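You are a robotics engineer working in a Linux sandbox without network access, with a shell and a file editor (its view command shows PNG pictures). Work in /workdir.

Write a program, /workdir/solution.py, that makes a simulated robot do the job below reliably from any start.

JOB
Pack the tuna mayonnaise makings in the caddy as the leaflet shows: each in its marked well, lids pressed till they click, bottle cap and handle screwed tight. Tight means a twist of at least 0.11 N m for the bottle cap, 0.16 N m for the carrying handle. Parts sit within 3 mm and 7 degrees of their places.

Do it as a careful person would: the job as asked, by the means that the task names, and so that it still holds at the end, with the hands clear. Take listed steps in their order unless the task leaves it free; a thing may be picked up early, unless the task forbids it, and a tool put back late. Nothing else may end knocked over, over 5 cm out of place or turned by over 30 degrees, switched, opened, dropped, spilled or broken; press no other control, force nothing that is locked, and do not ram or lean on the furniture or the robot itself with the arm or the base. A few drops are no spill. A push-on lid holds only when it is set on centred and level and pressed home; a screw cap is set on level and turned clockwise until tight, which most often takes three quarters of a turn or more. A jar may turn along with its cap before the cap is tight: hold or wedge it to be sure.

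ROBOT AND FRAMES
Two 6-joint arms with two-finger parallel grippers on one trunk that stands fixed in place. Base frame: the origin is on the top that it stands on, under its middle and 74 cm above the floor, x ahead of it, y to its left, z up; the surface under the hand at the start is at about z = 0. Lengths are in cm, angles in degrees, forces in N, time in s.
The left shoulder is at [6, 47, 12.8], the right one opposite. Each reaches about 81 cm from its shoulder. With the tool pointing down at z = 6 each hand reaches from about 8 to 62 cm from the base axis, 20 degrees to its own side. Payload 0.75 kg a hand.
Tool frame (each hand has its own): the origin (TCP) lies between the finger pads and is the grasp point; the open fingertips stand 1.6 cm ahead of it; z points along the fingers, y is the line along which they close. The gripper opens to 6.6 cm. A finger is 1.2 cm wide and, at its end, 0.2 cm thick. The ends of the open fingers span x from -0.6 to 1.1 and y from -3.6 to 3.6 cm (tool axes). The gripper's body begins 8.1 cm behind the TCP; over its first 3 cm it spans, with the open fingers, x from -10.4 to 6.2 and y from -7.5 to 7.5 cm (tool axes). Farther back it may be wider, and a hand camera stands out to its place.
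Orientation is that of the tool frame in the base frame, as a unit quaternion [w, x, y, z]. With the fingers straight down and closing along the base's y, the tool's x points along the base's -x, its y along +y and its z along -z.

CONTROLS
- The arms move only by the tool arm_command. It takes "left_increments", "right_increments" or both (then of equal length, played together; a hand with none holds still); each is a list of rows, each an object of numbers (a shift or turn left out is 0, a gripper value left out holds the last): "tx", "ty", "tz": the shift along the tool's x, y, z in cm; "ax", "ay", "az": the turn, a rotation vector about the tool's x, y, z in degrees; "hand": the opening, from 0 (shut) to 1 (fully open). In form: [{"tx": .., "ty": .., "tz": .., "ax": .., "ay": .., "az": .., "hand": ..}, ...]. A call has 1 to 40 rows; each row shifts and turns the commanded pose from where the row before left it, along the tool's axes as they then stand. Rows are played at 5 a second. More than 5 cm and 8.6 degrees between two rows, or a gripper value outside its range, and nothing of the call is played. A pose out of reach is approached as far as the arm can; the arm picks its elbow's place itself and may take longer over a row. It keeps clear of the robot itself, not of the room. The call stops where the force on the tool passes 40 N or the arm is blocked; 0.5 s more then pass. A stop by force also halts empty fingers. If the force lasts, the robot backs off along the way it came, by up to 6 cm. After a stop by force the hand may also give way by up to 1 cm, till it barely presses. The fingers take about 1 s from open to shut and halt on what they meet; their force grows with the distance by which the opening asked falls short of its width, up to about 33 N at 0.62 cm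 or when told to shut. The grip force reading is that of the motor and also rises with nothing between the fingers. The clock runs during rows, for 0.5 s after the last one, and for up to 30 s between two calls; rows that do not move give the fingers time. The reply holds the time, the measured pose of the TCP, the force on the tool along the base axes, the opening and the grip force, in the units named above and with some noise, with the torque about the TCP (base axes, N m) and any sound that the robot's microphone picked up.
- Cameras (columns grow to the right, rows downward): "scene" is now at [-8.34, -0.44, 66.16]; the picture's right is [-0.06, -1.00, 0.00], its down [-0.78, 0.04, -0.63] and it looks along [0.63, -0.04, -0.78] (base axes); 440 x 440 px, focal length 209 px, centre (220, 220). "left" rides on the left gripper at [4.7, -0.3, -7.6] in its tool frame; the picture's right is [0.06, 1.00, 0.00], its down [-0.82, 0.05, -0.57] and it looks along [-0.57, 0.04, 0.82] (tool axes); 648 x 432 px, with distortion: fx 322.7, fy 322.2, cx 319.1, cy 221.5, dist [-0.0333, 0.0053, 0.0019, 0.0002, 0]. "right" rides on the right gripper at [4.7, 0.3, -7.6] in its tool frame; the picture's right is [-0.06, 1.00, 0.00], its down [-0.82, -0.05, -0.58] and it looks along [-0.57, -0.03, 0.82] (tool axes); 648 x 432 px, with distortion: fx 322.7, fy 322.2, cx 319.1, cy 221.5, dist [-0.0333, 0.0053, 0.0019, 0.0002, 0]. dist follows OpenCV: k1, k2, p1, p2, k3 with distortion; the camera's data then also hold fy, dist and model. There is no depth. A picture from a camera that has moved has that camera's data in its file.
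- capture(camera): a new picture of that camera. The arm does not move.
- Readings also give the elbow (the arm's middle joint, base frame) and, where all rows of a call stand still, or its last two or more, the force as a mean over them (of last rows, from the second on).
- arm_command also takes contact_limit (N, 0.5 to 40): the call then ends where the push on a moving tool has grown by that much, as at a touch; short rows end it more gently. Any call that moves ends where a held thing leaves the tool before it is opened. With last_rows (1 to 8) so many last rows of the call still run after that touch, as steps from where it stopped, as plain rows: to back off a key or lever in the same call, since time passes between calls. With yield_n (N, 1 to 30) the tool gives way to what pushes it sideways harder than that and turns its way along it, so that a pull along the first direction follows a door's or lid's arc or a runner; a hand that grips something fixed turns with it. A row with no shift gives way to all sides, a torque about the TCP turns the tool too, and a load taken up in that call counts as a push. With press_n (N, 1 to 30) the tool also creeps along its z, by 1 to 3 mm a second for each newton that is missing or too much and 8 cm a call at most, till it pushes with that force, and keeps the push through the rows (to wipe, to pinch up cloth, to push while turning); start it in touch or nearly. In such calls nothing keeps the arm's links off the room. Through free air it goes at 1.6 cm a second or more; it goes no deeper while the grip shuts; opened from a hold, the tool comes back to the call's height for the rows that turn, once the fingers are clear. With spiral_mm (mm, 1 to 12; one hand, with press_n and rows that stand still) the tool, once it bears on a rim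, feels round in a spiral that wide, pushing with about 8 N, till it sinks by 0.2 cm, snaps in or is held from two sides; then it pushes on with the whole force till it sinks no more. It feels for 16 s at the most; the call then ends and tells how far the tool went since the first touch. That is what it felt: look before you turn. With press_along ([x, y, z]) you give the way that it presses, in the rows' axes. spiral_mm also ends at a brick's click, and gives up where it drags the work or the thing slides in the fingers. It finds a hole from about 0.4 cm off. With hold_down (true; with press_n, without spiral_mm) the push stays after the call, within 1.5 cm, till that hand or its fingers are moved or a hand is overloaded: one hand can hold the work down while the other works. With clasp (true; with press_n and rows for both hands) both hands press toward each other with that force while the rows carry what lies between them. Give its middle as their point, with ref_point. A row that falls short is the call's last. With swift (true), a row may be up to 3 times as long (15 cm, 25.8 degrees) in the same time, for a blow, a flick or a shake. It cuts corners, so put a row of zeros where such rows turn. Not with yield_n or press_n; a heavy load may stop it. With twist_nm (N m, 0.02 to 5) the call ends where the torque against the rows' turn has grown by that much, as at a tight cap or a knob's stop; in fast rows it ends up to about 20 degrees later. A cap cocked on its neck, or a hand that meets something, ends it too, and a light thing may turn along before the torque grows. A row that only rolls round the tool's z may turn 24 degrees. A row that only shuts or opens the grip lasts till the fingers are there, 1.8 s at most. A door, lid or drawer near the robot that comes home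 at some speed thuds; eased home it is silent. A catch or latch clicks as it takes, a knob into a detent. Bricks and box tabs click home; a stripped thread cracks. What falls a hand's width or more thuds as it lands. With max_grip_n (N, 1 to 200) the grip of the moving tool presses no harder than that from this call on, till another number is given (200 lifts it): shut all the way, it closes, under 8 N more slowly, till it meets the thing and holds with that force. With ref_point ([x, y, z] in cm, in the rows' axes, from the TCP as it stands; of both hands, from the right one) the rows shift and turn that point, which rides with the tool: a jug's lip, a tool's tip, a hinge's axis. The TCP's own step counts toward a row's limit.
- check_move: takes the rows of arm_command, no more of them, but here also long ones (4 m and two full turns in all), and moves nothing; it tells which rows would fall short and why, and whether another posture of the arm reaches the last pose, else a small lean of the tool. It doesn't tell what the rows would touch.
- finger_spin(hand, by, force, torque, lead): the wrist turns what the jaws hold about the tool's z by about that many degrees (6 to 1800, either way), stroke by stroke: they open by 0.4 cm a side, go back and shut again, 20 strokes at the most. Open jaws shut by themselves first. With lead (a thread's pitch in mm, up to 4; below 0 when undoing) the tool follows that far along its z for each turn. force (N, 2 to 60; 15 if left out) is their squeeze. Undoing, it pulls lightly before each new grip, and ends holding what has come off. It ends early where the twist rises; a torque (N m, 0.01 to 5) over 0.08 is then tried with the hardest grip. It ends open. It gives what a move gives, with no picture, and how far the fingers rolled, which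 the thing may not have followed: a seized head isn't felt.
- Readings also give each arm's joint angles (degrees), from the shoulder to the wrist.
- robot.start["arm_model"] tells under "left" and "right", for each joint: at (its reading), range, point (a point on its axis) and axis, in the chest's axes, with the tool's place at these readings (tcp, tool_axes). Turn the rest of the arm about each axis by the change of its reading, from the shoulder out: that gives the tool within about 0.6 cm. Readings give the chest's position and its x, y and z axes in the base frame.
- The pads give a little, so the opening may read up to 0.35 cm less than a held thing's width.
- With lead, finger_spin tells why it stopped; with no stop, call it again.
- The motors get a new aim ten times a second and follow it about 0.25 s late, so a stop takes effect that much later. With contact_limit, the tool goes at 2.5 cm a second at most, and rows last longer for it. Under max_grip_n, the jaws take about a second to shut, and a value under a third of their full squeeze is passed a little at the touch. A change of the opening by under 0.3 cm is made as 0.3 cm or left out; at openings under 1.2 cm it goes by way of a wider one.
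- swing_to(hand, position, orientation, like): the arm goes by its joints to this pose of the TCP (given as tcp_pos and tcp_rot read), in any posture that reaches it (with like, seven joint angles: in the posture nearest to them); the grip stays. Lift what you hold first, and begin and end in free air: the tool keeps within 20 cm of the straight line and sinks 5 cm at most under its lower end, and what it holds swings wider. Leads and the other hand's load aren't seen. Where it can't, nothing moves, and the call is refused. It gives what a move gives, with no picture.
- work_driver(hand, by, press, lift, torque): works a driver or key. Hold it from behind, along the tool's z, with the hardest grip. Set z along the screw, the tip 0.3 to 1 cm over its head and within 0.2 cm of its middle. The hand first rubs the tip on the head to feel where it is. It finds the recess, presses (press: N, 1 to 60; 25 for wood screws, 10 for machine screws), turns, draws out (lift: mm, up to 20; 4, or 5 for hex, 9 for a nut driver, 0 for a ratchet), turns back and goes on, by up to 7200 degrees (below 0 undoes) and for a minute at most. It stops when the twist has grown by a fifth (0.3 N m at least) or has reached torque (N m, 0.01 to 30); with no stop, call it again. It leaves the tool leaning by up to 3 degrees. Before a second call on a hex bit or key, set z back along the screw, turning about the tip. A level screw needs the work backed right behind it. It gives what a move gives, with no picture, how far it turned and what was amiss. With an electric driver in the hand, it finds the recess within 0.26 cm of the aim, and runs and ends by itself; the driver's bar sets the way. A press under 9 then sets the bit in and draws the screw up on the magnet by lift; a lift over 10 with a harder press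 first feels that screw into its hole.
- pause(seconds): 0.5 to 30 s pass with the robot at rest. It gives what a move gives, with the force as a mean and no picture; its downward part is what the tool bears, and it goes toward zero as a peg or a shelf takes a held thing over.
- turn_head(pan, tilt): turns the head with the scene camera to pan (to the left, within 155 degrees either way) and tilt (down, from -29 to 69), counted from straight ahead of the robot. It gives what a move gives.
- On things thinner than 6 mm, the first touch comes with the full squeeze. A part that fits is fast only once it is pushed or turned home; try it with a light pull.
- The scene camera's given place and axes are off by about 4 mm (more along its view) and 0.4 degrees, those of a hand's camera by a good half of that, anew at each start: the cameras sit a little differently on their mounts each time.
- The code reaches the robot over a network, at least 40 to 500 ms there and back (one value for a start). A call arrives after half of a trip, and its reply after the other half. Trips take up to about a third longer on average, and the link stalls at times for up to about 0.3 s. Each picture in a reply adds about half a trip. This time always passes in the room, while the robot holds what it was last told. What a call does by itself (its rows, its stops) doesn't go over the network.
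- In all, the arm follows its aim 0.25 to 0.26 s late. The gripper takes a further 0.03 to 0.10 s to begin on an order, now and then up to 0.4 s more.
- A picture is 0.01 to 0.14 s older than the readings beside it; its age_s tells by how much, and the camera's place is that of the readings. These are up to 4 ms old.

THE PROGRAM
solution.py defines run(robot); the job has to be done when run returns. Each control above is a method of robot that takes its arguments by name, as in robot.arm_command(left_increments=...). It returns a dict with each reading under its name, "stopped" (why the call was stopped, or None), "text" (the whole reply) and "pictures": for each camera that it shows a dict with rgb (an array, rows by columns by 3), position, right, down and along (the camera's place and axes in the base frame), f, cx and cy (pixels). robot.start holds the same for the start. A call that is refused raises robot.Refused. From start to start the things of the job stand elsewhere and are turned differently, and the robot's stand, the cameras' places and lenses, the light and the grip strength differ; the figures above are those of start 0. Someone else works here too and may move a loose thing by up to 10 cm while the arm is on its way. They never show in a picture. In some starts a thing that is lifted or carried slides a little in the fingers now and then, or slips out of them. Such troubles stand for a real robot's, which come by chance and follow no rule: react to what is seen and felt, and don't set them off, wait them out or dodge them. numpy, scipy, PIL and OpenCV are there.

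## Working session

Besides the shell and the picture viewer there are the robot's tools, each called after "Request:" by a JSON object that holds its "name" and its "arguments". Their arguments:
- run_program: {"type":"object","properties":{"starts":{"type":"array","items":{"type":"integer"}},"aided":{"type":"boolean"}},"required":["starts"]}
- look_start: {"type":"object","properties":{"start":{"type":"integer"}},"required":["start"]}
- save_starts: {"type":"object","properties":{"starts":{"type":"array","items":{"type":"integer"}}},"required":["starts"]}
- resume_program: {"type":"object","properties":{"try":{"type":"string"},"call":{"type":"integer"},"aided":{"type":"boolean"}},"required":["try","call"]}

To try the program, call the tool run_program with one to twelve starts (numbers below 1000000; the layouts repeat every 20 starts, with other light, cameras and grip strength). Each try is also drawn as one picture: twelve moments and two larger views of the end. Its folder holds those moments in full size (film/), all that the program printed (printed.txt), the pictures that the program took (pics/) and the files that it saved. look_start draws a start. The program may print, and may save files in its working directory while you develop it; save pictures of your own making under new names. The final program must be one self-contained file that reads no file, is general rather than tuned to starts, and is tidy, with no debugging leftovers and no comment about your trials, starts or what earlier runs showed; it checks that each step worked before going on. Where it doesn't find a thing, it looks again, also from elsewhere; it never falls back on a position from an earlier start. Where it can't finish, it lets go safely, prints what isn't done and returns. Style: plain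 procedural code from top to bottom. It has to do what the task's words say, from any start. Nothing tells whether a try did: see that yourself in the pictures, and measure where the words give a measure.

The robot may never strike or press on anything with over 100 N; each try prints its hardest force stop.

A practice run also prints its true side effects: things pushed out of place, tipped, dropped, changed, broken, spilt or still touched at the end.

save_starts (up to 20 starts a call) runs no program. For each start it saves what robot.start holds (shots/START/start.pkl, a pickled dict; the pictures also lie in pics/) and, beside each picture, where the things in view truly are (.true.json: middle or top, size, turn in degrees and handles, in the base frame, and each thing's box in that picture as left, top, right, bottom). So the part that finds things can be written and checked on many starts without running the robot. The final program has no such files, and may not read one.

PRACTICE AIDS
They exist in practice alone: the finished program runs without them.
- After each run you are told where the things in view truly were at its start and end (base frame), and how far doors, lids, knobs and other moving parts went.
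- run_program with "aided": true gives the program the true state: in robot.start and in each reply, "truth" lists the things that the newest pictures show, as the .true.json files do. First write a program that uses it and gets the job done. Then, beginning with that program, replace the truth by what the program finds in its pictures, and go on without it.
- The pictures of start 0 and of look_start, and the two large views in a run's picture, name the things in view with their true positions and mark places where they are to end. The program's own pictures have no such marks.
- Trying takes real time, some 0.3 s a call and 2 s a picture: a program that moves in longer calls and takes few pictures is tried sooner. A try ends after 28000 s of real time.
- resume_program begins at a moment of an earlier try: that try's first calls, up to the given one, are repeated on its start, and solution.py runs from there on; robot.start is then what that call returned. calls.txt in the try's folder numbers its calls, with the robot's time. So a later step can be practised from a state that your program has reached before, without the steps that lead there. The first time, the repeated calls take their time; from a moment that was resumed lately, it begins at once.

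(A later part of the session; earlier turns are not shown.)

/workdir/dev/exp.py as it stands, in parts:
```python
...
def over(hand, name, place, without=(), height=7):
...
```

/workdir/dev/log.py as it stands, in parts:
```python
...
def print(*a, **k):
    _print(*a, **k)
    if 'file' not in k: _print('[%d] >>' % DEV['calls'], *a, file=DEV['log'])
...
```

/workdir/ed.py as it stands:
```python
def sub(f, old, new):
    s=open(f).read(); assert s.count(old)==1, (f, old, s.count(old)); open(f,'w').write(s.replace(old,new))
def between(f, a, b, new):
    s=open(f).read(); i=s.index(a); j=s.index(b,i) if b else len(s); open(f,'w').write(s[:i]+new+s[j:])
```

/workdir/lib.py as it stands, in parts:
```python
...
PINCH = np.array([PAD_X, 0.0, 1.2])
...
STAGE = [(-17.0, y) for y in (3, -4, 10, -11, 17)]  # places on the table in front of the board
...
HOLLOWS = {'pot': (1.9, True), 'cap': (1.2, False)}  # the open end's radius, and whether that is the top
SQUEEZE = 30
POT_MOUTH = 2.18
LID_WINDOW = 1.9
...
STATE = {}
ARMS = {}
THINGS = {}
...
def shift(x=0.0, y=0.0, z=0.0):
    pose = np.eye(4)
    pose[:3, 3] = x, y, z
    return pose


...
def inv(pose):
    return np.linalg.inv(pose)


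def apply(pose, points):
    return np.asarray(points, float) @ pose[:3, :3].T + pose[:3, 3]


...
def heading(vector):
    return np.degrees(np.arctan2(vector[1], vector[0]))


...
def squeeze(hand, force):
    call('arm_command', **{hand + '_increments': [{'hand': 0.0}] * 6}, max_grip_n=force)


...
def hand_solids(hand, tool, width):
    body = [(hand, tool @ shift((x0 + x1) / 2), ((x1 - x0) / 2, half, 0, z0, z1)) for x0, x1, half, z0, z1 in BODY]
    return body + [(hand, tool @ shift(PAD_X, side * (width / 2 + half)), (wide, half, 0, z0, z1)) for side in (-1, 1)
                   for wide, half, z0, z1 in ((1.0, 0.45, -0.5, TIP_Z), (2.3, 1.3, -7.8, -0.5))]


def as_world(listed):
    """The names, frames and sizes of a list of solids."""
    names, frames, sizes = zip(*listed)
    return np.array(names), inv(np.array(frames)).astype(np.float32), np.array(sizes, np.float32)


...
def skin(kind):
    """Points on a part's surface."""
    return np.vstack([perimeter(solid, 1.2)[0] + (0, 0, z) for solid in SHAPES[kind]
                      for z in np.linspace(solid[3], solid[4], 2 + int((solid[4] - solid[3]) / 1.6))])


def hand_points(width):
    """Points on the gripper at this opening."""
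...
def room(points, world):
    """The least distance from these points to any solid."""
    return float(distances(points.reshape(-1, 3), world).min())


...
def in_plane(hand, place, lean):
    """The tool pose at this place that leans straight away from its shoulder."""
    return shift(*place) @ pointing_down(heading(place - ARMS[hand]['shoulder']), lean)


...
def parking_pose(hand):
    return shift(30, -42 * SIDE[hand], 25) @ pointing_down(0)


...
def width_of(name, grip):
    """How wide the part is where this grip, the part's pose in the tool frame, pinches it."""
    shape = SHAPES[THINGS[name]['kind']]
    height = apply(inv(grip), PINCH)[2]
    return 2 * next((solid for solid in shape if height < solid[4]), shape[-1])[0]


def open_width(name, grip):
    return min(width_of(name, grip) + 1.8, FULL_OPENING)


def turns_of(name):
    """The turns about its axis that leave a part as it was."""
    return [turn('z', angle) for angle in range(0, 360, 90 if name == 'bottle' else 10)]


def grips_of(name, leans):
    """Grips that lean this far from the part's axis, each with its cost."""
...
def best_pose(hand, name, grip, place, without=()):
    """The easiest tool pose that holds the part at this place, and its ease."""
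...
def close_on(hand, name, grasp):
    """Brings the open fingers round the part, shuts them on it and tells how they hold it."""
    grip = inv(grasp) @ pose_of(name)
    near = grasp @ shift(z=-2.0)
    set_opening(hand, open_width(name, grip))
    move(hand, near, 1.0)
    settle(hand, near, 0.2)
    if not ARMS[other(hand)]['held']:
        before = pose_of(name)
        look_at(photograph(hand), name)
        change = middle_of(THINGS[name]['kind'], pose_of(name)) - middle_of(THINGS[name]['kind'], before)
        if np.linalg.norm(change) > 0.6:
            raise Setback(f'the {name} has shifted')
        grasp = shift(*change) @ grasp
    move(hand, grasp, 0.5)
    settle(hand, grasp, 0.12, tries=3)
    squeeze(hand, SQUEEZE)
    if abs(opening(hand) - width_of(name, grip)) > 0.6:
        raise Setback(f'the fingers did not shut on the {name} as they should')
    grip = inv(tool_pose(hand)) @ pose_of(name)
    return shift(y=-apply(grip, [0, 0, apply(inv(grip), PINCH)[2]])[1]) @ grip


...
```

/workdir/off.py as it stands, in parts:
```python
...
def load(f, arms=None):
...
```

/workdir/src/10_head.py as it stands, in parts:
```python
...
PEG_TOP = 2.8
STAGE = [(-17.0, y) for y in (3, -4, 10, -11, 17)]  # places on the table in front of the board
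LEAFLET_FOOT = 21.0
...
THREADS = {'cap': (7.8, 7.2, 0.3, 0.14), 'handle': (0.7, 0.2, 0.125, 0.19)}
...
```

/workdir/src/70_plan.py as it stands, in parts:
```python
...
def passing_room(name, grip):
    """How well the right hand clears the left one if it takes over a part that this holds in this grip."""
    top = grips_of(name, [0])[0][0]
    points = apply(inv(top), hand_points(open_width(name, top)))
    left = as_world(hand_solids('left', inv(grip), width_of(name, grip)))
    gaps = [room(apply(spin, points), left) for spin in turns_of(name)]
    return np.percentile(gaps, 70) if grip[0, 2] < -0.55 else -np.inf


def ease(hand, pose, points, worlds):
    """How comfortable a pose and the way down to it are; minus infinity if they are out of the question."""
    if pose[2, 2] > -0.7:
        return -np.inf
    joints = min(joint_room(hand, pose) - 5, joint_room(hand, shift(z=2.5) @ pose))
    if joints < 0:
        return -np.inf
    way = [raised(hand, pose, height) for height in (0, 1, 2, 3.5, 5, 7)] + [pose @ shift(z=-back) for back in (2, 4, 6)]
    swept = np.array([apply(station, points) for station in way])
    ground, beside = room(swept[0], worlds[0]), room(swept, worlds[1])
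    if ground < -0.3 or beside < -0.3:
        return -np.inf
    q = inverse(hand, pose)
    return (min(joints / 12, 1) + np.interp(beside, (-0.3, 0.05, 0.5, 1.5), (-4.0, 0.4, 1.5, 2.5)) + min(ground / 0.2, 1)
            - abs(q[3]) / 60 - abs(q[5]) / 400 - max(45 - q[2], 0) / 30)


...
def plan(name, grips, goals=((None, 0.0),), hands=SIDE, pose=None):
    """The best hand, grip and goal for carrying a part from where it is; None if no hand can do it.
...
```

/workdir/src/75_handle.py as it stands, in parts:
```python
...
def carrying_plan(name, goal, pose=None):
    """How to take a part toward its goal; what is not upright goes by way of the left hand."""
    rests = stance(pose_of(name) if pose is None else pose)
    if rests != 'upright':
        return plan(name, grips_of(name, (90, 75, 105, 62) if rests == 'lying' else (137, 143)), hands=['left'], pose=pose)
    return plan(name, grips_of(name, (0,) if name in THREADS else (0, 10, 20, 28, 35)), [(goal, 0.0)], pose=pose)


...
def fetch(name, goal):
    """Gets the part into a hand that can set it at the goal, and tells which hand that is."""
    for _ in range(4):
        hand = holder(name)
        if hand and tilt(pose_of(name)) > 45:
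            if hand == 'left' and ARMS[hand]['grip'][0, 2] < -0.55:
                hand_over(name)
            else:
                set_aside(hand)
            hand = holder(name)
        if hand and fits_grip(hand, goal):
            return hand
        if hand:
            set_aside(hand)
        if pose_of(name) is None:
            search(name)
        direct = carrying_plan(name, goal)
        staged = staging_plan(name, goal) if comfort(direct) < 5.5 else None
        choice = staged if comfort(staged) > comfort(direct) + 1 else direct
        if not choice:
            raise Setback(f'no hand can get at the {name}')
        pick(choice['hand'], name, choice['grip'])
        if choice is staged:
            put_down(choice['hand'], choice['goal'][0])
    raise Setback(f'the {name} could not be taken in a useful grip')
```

View /workdir/v/a.png

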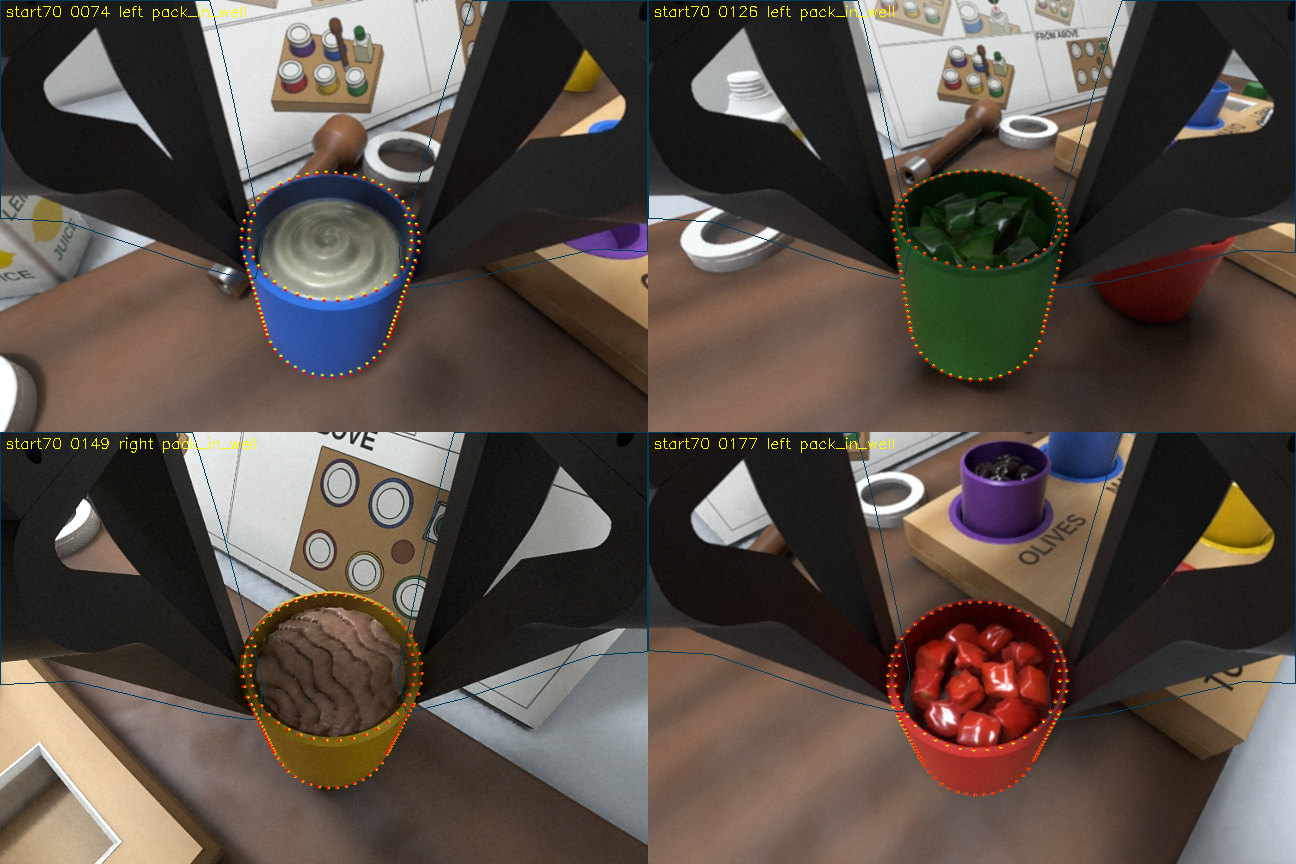

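```bash
cd /workdir && cat > /tmp/e2.py <<'EOF'
from ed import *
sub('src/10_head.py',"SQUEEZE = 30\n","SQUEEZE = {'pot': 14, 'lid': 30, 'cap': 30, 'bottle': 30, 'handle': 30}  # newtons\n")
sub('src/75_handle.py',"squeeze(hand, SQUEEZE)","squeeze(hand, SQUEEZE[THINGS[name]['kind']])")
EOF
python3 /tmp/e2.py && ./build.sh dev/log.py && cat > d7.py <<'EOF'
from off import *
import lib
v=load('runs/034_start71/views/0487.pkl')
for n in THINGS: THINGS[n].update(pose=None,packed=False)
real=lib.tool_pose
for name,leans in (('handle',(105,90,75,62)),('bottle',(105,90,75)),('tuna',(105,90,75,137,143)),('cap',(105,90,75,137,143)),('lid 1',(137,143))):
  for l in leans:
    out=[]
    for grip,cost in grips_of(name,[l]):
        top = grips_of(name, [0])[0][0]
        points = apply(inv(top), hand_points(open_width(name, top)))
        left = as_world(hand_solids('left', inv(grip), width_of(name, grip)))
        gaps = [room(apply(spin, points), left) for spin in turns_of(name)]
        # the true test
        res=[]
        for spot in STAGE[:3]:
            spot=apply(STATE['table'],(*spot,0))
            lean = min(heading((-grip[2, 2], -grip[0, 2])) % 360, 110)
            level = in_plane('left', spot, lean) @ shift(*-PINCH)
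            load_ = np.vstack([hand_points(width_of(name,grip)), apply(grip, skin(THINGS[name]['kind']))])
            level = shift(z=3.0 - apply(level, load_)[:, 2].min()) @ level
            ARMS['left'].update(held=name,grip=grip)
            lib.tool_pose=lambda h: level if h=='left' else parking_pose(h)
            lib.opening=lambda h: width_of(name,grip)
            res.append(best_pose('right',name,top,level@grip)[1])
        ARMS['left']['held']=None
        out.append('%s -> %s'%(np.percentile(gaps,(70,85,95)).round(1),np.round(res,1)))
    print(name,l,' | '.join(out))
EOF
python3 d7.py
```

```text
handle 105 [2.3 2.4 2.6] -> [ 4.5  4.5 -inf] | [1.1 1.2 1.5] -> [ 4.5  4.5 -inf] | [3.8 3.9 4. ] -> [ 4.5  4.5 -inf] | [5.3 5.3 5.4] -> [ 4.5  4.5 -inf]
handle 90 [1.8 1.9 2. ] -> [ 4.5  4.5 -inf] | [0.5 0.6 0.8] -> [ 4.2  4.2 -inf] | [3.3 3.4 3.4] -> [ 4.5  4.5 -inf] | [4.5 4.9 4.9] -> [ 4.5  4.5 -inf]
handle 75 [-0.3 -0.1  0.1] -> [ 2.5  2.5 -inf] | [-0.5 -0.3 -0.1] -> [-2.3 -2.3 -inf] | [1.1 1.2 1.2] -> [ 4.2  4.2 -inf] | [1.4 2.5 2.6] -> [ 4.5  4.5 -inf]
handle 62 [-1.8 -1.5 -1.2] -> [-inf -inf -inf] | [-2.  -1.7 -1.5] -> [-inf -inf -inf] | [-0.9 -0.8 -0.6] -> [-inf -inf -inf] | [-0.5 -0.2  0.1] -> [ 3.4  3.4 -inf]
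bottle 105 [1.5 1.5 1.5] -> [ 4.3  4.3 -inf] | [1.9 1.9 1.9] -> [ 4.4  4.4 -inf]
bottle 90 [1.3 1.3 1.3] -> [4.2 4.2 4. ] | [1.5 1.5 1.5] -> [4.3 4.3 4.1]
bottle 75 [-1.4 -0.7 -0.3] -> [-1.9 -1.9 -1.9] | [-0.7 -0.3 -0.1] -> [-1.2 -1.2 -1.2]
tuna 105 [0.7 1.1 1.4] -> [ 4.3  4.3 -inf]
tuna 90 [0.4 0.9 1.1] -> [4.2 4.2 4.1]
tuna 75 [-0.7 -0.6 -0.3] -> [-1.6 -1.5 -1.5]
tuna 137 [1.4 1.8 2. ] -> [4.2 4.2 4.2]
tuna 143 [1.7 2.1 2.2] -> [4.1 3.9 4.2]
cap 105 [-0.2 -0.   0.1] -> [2.5 2.5 1.9]
cap 90 [-0.5 -0.4 -0.1] -> [1.7 1.7 1.7]
cap 75 [-0.9 -0.9 -0.7] -> [-inf -inf -inf]
cap 137 [0.1 0.2 0.5] -> [3.1 3.1 3.1]
cap 143 [0.2 0.3 0.6] -> [3.1 3.1 3.1]
lid 1 137 [0.3 1.3 1.6] -> [4.1 4.1 4.1]
lid 1 143 [0.4 1.4 1.7] -> [4.1 4.  4.1]
```

```bash
cd /workdir && cat > /tmp/e3.py <<'EOF'
from ed import *
sub('src/70_plan.py',"np.percentile(gaps, 70)","np.percentile(gaps, 95)")
sub('src/75_handle.py',"""    if rests != 'upright':
        return plan(name, grips_of(name, (90, 75, 105, 62) if rests == 'lying' else (137, 143)), hands=['left'], pose=pose)
    return plan(name, grips_of(name, (0,) if name in THREADS else (0, 10, 20, 28, 35)), [(goal, 0.0)], pose=pose)
""","""    if rests == 'upright':
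        return plan(name, grips_of(name, (0,) if name in THREADS else (0, 10, 20, 28, 35)), [(goal, 0.0)], pose=pose)
    return plan(name, passing_grips(name, (90, 75, 105, 62) if rests == 'lying' else (137, 143)), hands=['left'], pose=pose)
""")
sub('src/70_plan.py',"def ease(",'''def passing_grips(name, leans):
    """Those grips with these leans from which the right hand can take the part over."""
    grips = [(grip, cost, passing_room(name, grip)) for grip, cost in grips_of(name, leans)]
    return [(grip, cost + 1.5 * max(0.7 - gap, 0.0)) for grip, cost, gap in grips if gap > -0.2]


def ease(''')
sub('src/75_handle.py',"ARMS[hand]['grip'][0, 2] < -0.55:","passing_room(name, ARMS[hand]['grip']) > -0.3:")
sub('src/10_head.py',"STAGE = [(-17.0, y) for y in (3, -4, 10, -11, 17)]","STAGE = [(-17.0, y) for y in (3, -4, -11, 10, 17)]")
EOF
python3 /tmp/e3.py && ./build.sh dev/log.py && python3 d7.py | cut -c1-150 | grep -E " (90|143) " && (time (OMP_NUM_THREADS=1 python3 d2.py 0 1 2 3 4 5 6 7 8 9 > /tmp/a.txt & OMP_NUM_THREADS=1 python3 d2.py 10 11 12 13 14 15 16 17 18 19 > /tmp/b.txt; wait)); cat /tmp/a.txt /tmp/b.txt
```

```text
handle 90 [1.8 1.9 2. ] -> [4.5 4.5 4.5] | [0.5 0.6 0.8] -> [4.2 4.2 4.2] | [3.3 3.4 3.4] -> [4.5 4.5 4.5] | [4.5 4.9 4.9] -> [4.5 4.5 4.5]
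bottle 90 [1.3 1.3 1.3] -> [4.2 4.2 4.2] | [1.5 1.5 1.5] -> [4.3 4.3 4.3]
tuna 90 [0.4 0.9 1.1] -> [4.2 4.2 4.2]
tuna 143 [1.7 2.1 2.2] -> [ 4.1  3.9 -inf]
cap 90 [-0.5 -0.4 -0.1] -> [1.7 1.7 1.7]
cap 143 [0.2 0.3 0.6] -> [ 3.1  3.1 -inf]
lid 1 143 [0.4 1.4 1.7] -> [4.1 4.  3. ]
0 may:l10/8.6 oli:r20/8.1 cuc:l20/8.0 tun:r0/8.7 tom:l0/9.0 lid4:l0/9.0 lid2:r0/9.0 lid3:l0/9.0 lid1:r0/8.9 lid5:r0/9.0 bot:l90/8.9 cap:r0/9.0 hand:RE-r90/7.4
1 may:l10/8.5 oli:r20/7.6 cuc:l20/8.2 tun:r0/9.0 tom:l0/9.0 lid4:l0/9.0 lid5:r0/9.0 lid3:l0/9.0 lid2:r0/9.0 lid1:r0/9.0 bot:l35/6.3 cap:r0/9.0 han:l90/7.7
2 may:l10/8.3 oli:r20/8.1 cuc:l20/8.1 tun:r0/9.0 tom:l0/9.0 lid3:l0/9.0 lid2:r0/9.0 lid5:r0/8.6 lid1:r0/8.6 lid4:l10/6.7 bot:l35/6.5 cap:r0/8.9 han:l90/8.8
3 may:l10/8.6 oli:r20/7.6 cuc:l20/8.0 tun:r0/9.0 tom:l0/9.0 lid3:l0/9.0 lid5:r0/9.0 lid2:r0/8.6 lid1:r0/9.0 lid4:l28/7.5 bot:r28/6.8 cap:? hand:RE-r75/6.6
4 may:l10/8.6 oli:r20/7.6 cuc:l20/7.8 tun:r0/9.0 tom:l0/9.0 lid3:l0/8.8 lid1:r0/9.0 lid2:r0/8.6 lid5:r0/9.0 lid4:l0/8.2 bot:l35/6.8 cap:r0/9.0 han:l75/5.4
5 may:r0/9.0 oli:r0/8.2 cuc:l28/6.9 tun:r0/9.0 tom:l0/9.0 lid3:l0/8.5 lid1:r0/8.9 lid2:r0/8.9 lid5:r0/8.7 lid4:l10/6.5 bott:RE-l0/8.9 cap:r0/8.9 han:l90/8.3
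6 may:l10/8.5 oli:r20/7.8 cuc:l20/8.2 tun:r0/8.7 tom:l0/9.0 lid4:l0/9.0 lid1:r0/9.0 lid3:l0/9.0 lid2:r0/9.0 lid5:r0/9.0 bot:l35/6.4 cap:r0/9.0 hand:RE-r90/7.1
7 may:l10/8.6 oli:r20/8.0 cuc:l20/8.0 tun:r0/9.0 tom:l0/9.0 lid3:l0/9.0 lid5:r0/9.0 lid2:r10/8.5 lid1:r0/8.8 lid4:r20/6.2 bot:l35/6.3 cap:r0/9.0 hand:RE-r90/7.2
8 may:l10/8.6 oli:r20/7.6 cuc:l20/8.2 tun:r0/9.0 tom:l0/9.0 lid4:l0/9.0 lid5:r0/9.0 lid3:l0/8.8 lid2:r0/9.0 lid1:r0/9.0 bot:l35/6.3 cap:? hand:RE-r90/7.7
9 may:l10/8.6 oli:r20/7.6 cuc:l20/8.0 tun:r0/9.0 tom:l0/9.0 lid4:l0/8.9 lid5:r0/9.0 lid1:r0/8.5 lid2:r0/8.6 lid3:r20/6.7 bot:l35/6.4 cap:r0/9.0 hand:RE-r75/7.1
10 may:l10/8.4 oli:r20/8.2 cuc:l20/8.2 tun:r0/9.0 tom:l0/9.0 lid3:l0/9.0 lid1:r0/9.0 lid5:r0/8.6 lid2:r0/8.6 lid4:l0/8.4 bot:l35/6.9 cap:r0/9.0 han:l90/8.5
11 may:l10/8.3 oli:r20/8.0 cuc:l20/7.8 tun:r0/9.0 tom:l0/9.0 lid3:l0/9.0 lid1:r0/9.0 lid4:l0/8.9 lid2:r0/9.0 lid5:r0/8.6 bot:l35/6.5 cap:r0/9.0 han:l105/6.4
12 may:l10/8.6 oli:r20/7.8 cuc:l20/8.0 tun:r0/9.0 tom:l0/9.0 lid3:l0/8.9 lid5:r0/9.0 lid1:r10/8.5 lid2:r0/8.9 lid4:l10/8.1 bot:l35/6.3 cap:r0/9.0 han:l105/3.0
13 may:l10/8.5 oli:r20/7.6 cuc:l20/8.2 tun:r0/8.4 tom:l0/9.0 lid4:l0/8.9 lid5:r0/9.0 lid3:l0/8.8 lid2:r0/9.0 lid1:r0/9.0 bot:l35/6.3 cap:r0/9.0 hand:RE-r90/7.9
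14 may:l10/8.6 oli:r20/8.0 cuc:l20/7.9 tun:r0/8.8 tom:l0/9.0 lid3:l0/9.0 lid5:r0/9.0 lid1:r0/8.5 lid2:r0/8.9 lid4:r0/7.9 bot:l90/8.7 cap:r0/9.0 han:l90/8.8
15 may:l20/8.2 oli:r20/8.1 cuc:l20/8.1 tun:r0/8.7 tom:l0/9.0 lid3:l0/9.0 lid5:r0/9.0 lid4:l0/8.9 lid1:r0/8.9 lid2:r0/8.8 bot:l35/6.3 cap:r0/9.0 han:r0/8.0
16 may:l20/8.1 oli:r20/8.1 cuc:l20/7.8 tun:r0/9.0 tom:l0/9.0 lid3:l0/9.0 lid5:r0/9.0 lid4:l0/8.8 lid2:r0/9.0 lid1:r0/9.0 bot:l35/6.3 cap:r0/9.0 han:l90/8.3
17 may:l20/8.2 oli:r0/8.5 cuc:r20/8.1 tun:r0/8.4 tom:l0/9.0 lid3:l0/8.8 lid2:r0/9.0 lid5:r0/9.0 lid1:r0/8.9 lid4:l10/8.3 bot:r10/8.1 cap:r0/8.9 han:l90/8.9
18 may:l10/8.6 oli:r20/7.9 cuc:l20/8.1 tun:r0/8.7 tom:l0/9.0 lid3:l0/9.0 lid5:r0/9.0 lid4:l0/8.6 lid1:r0/9.0 lid2:r0/8.9 bot:l35/6.3 cap:r0/9.0 han:l105/6.7
19 may:l20/8.2 oli:r0/8.0 cuc:l28/7.0 tun:r0/8.8 tom:l0/9.0 lid3:l0/8.8 lid1:r0/9.0 lid2:r0/8.9 lid5:r0/8.8 lid4:l20/6.9 bott:RE-l0/8.9 cap:r0/9.0 hand:RE-r90/8.7
real	2m4.333s
user	3m51.241s
sys	0m0.112s
```

```bash
cd /workdir && (OMP_NUM_THREADS=1 nohup python3 ev5.py '034_*' > /tmp/ev5.txt 2>&1 &) ; grep -c . solution.py
```

```text
1531
```

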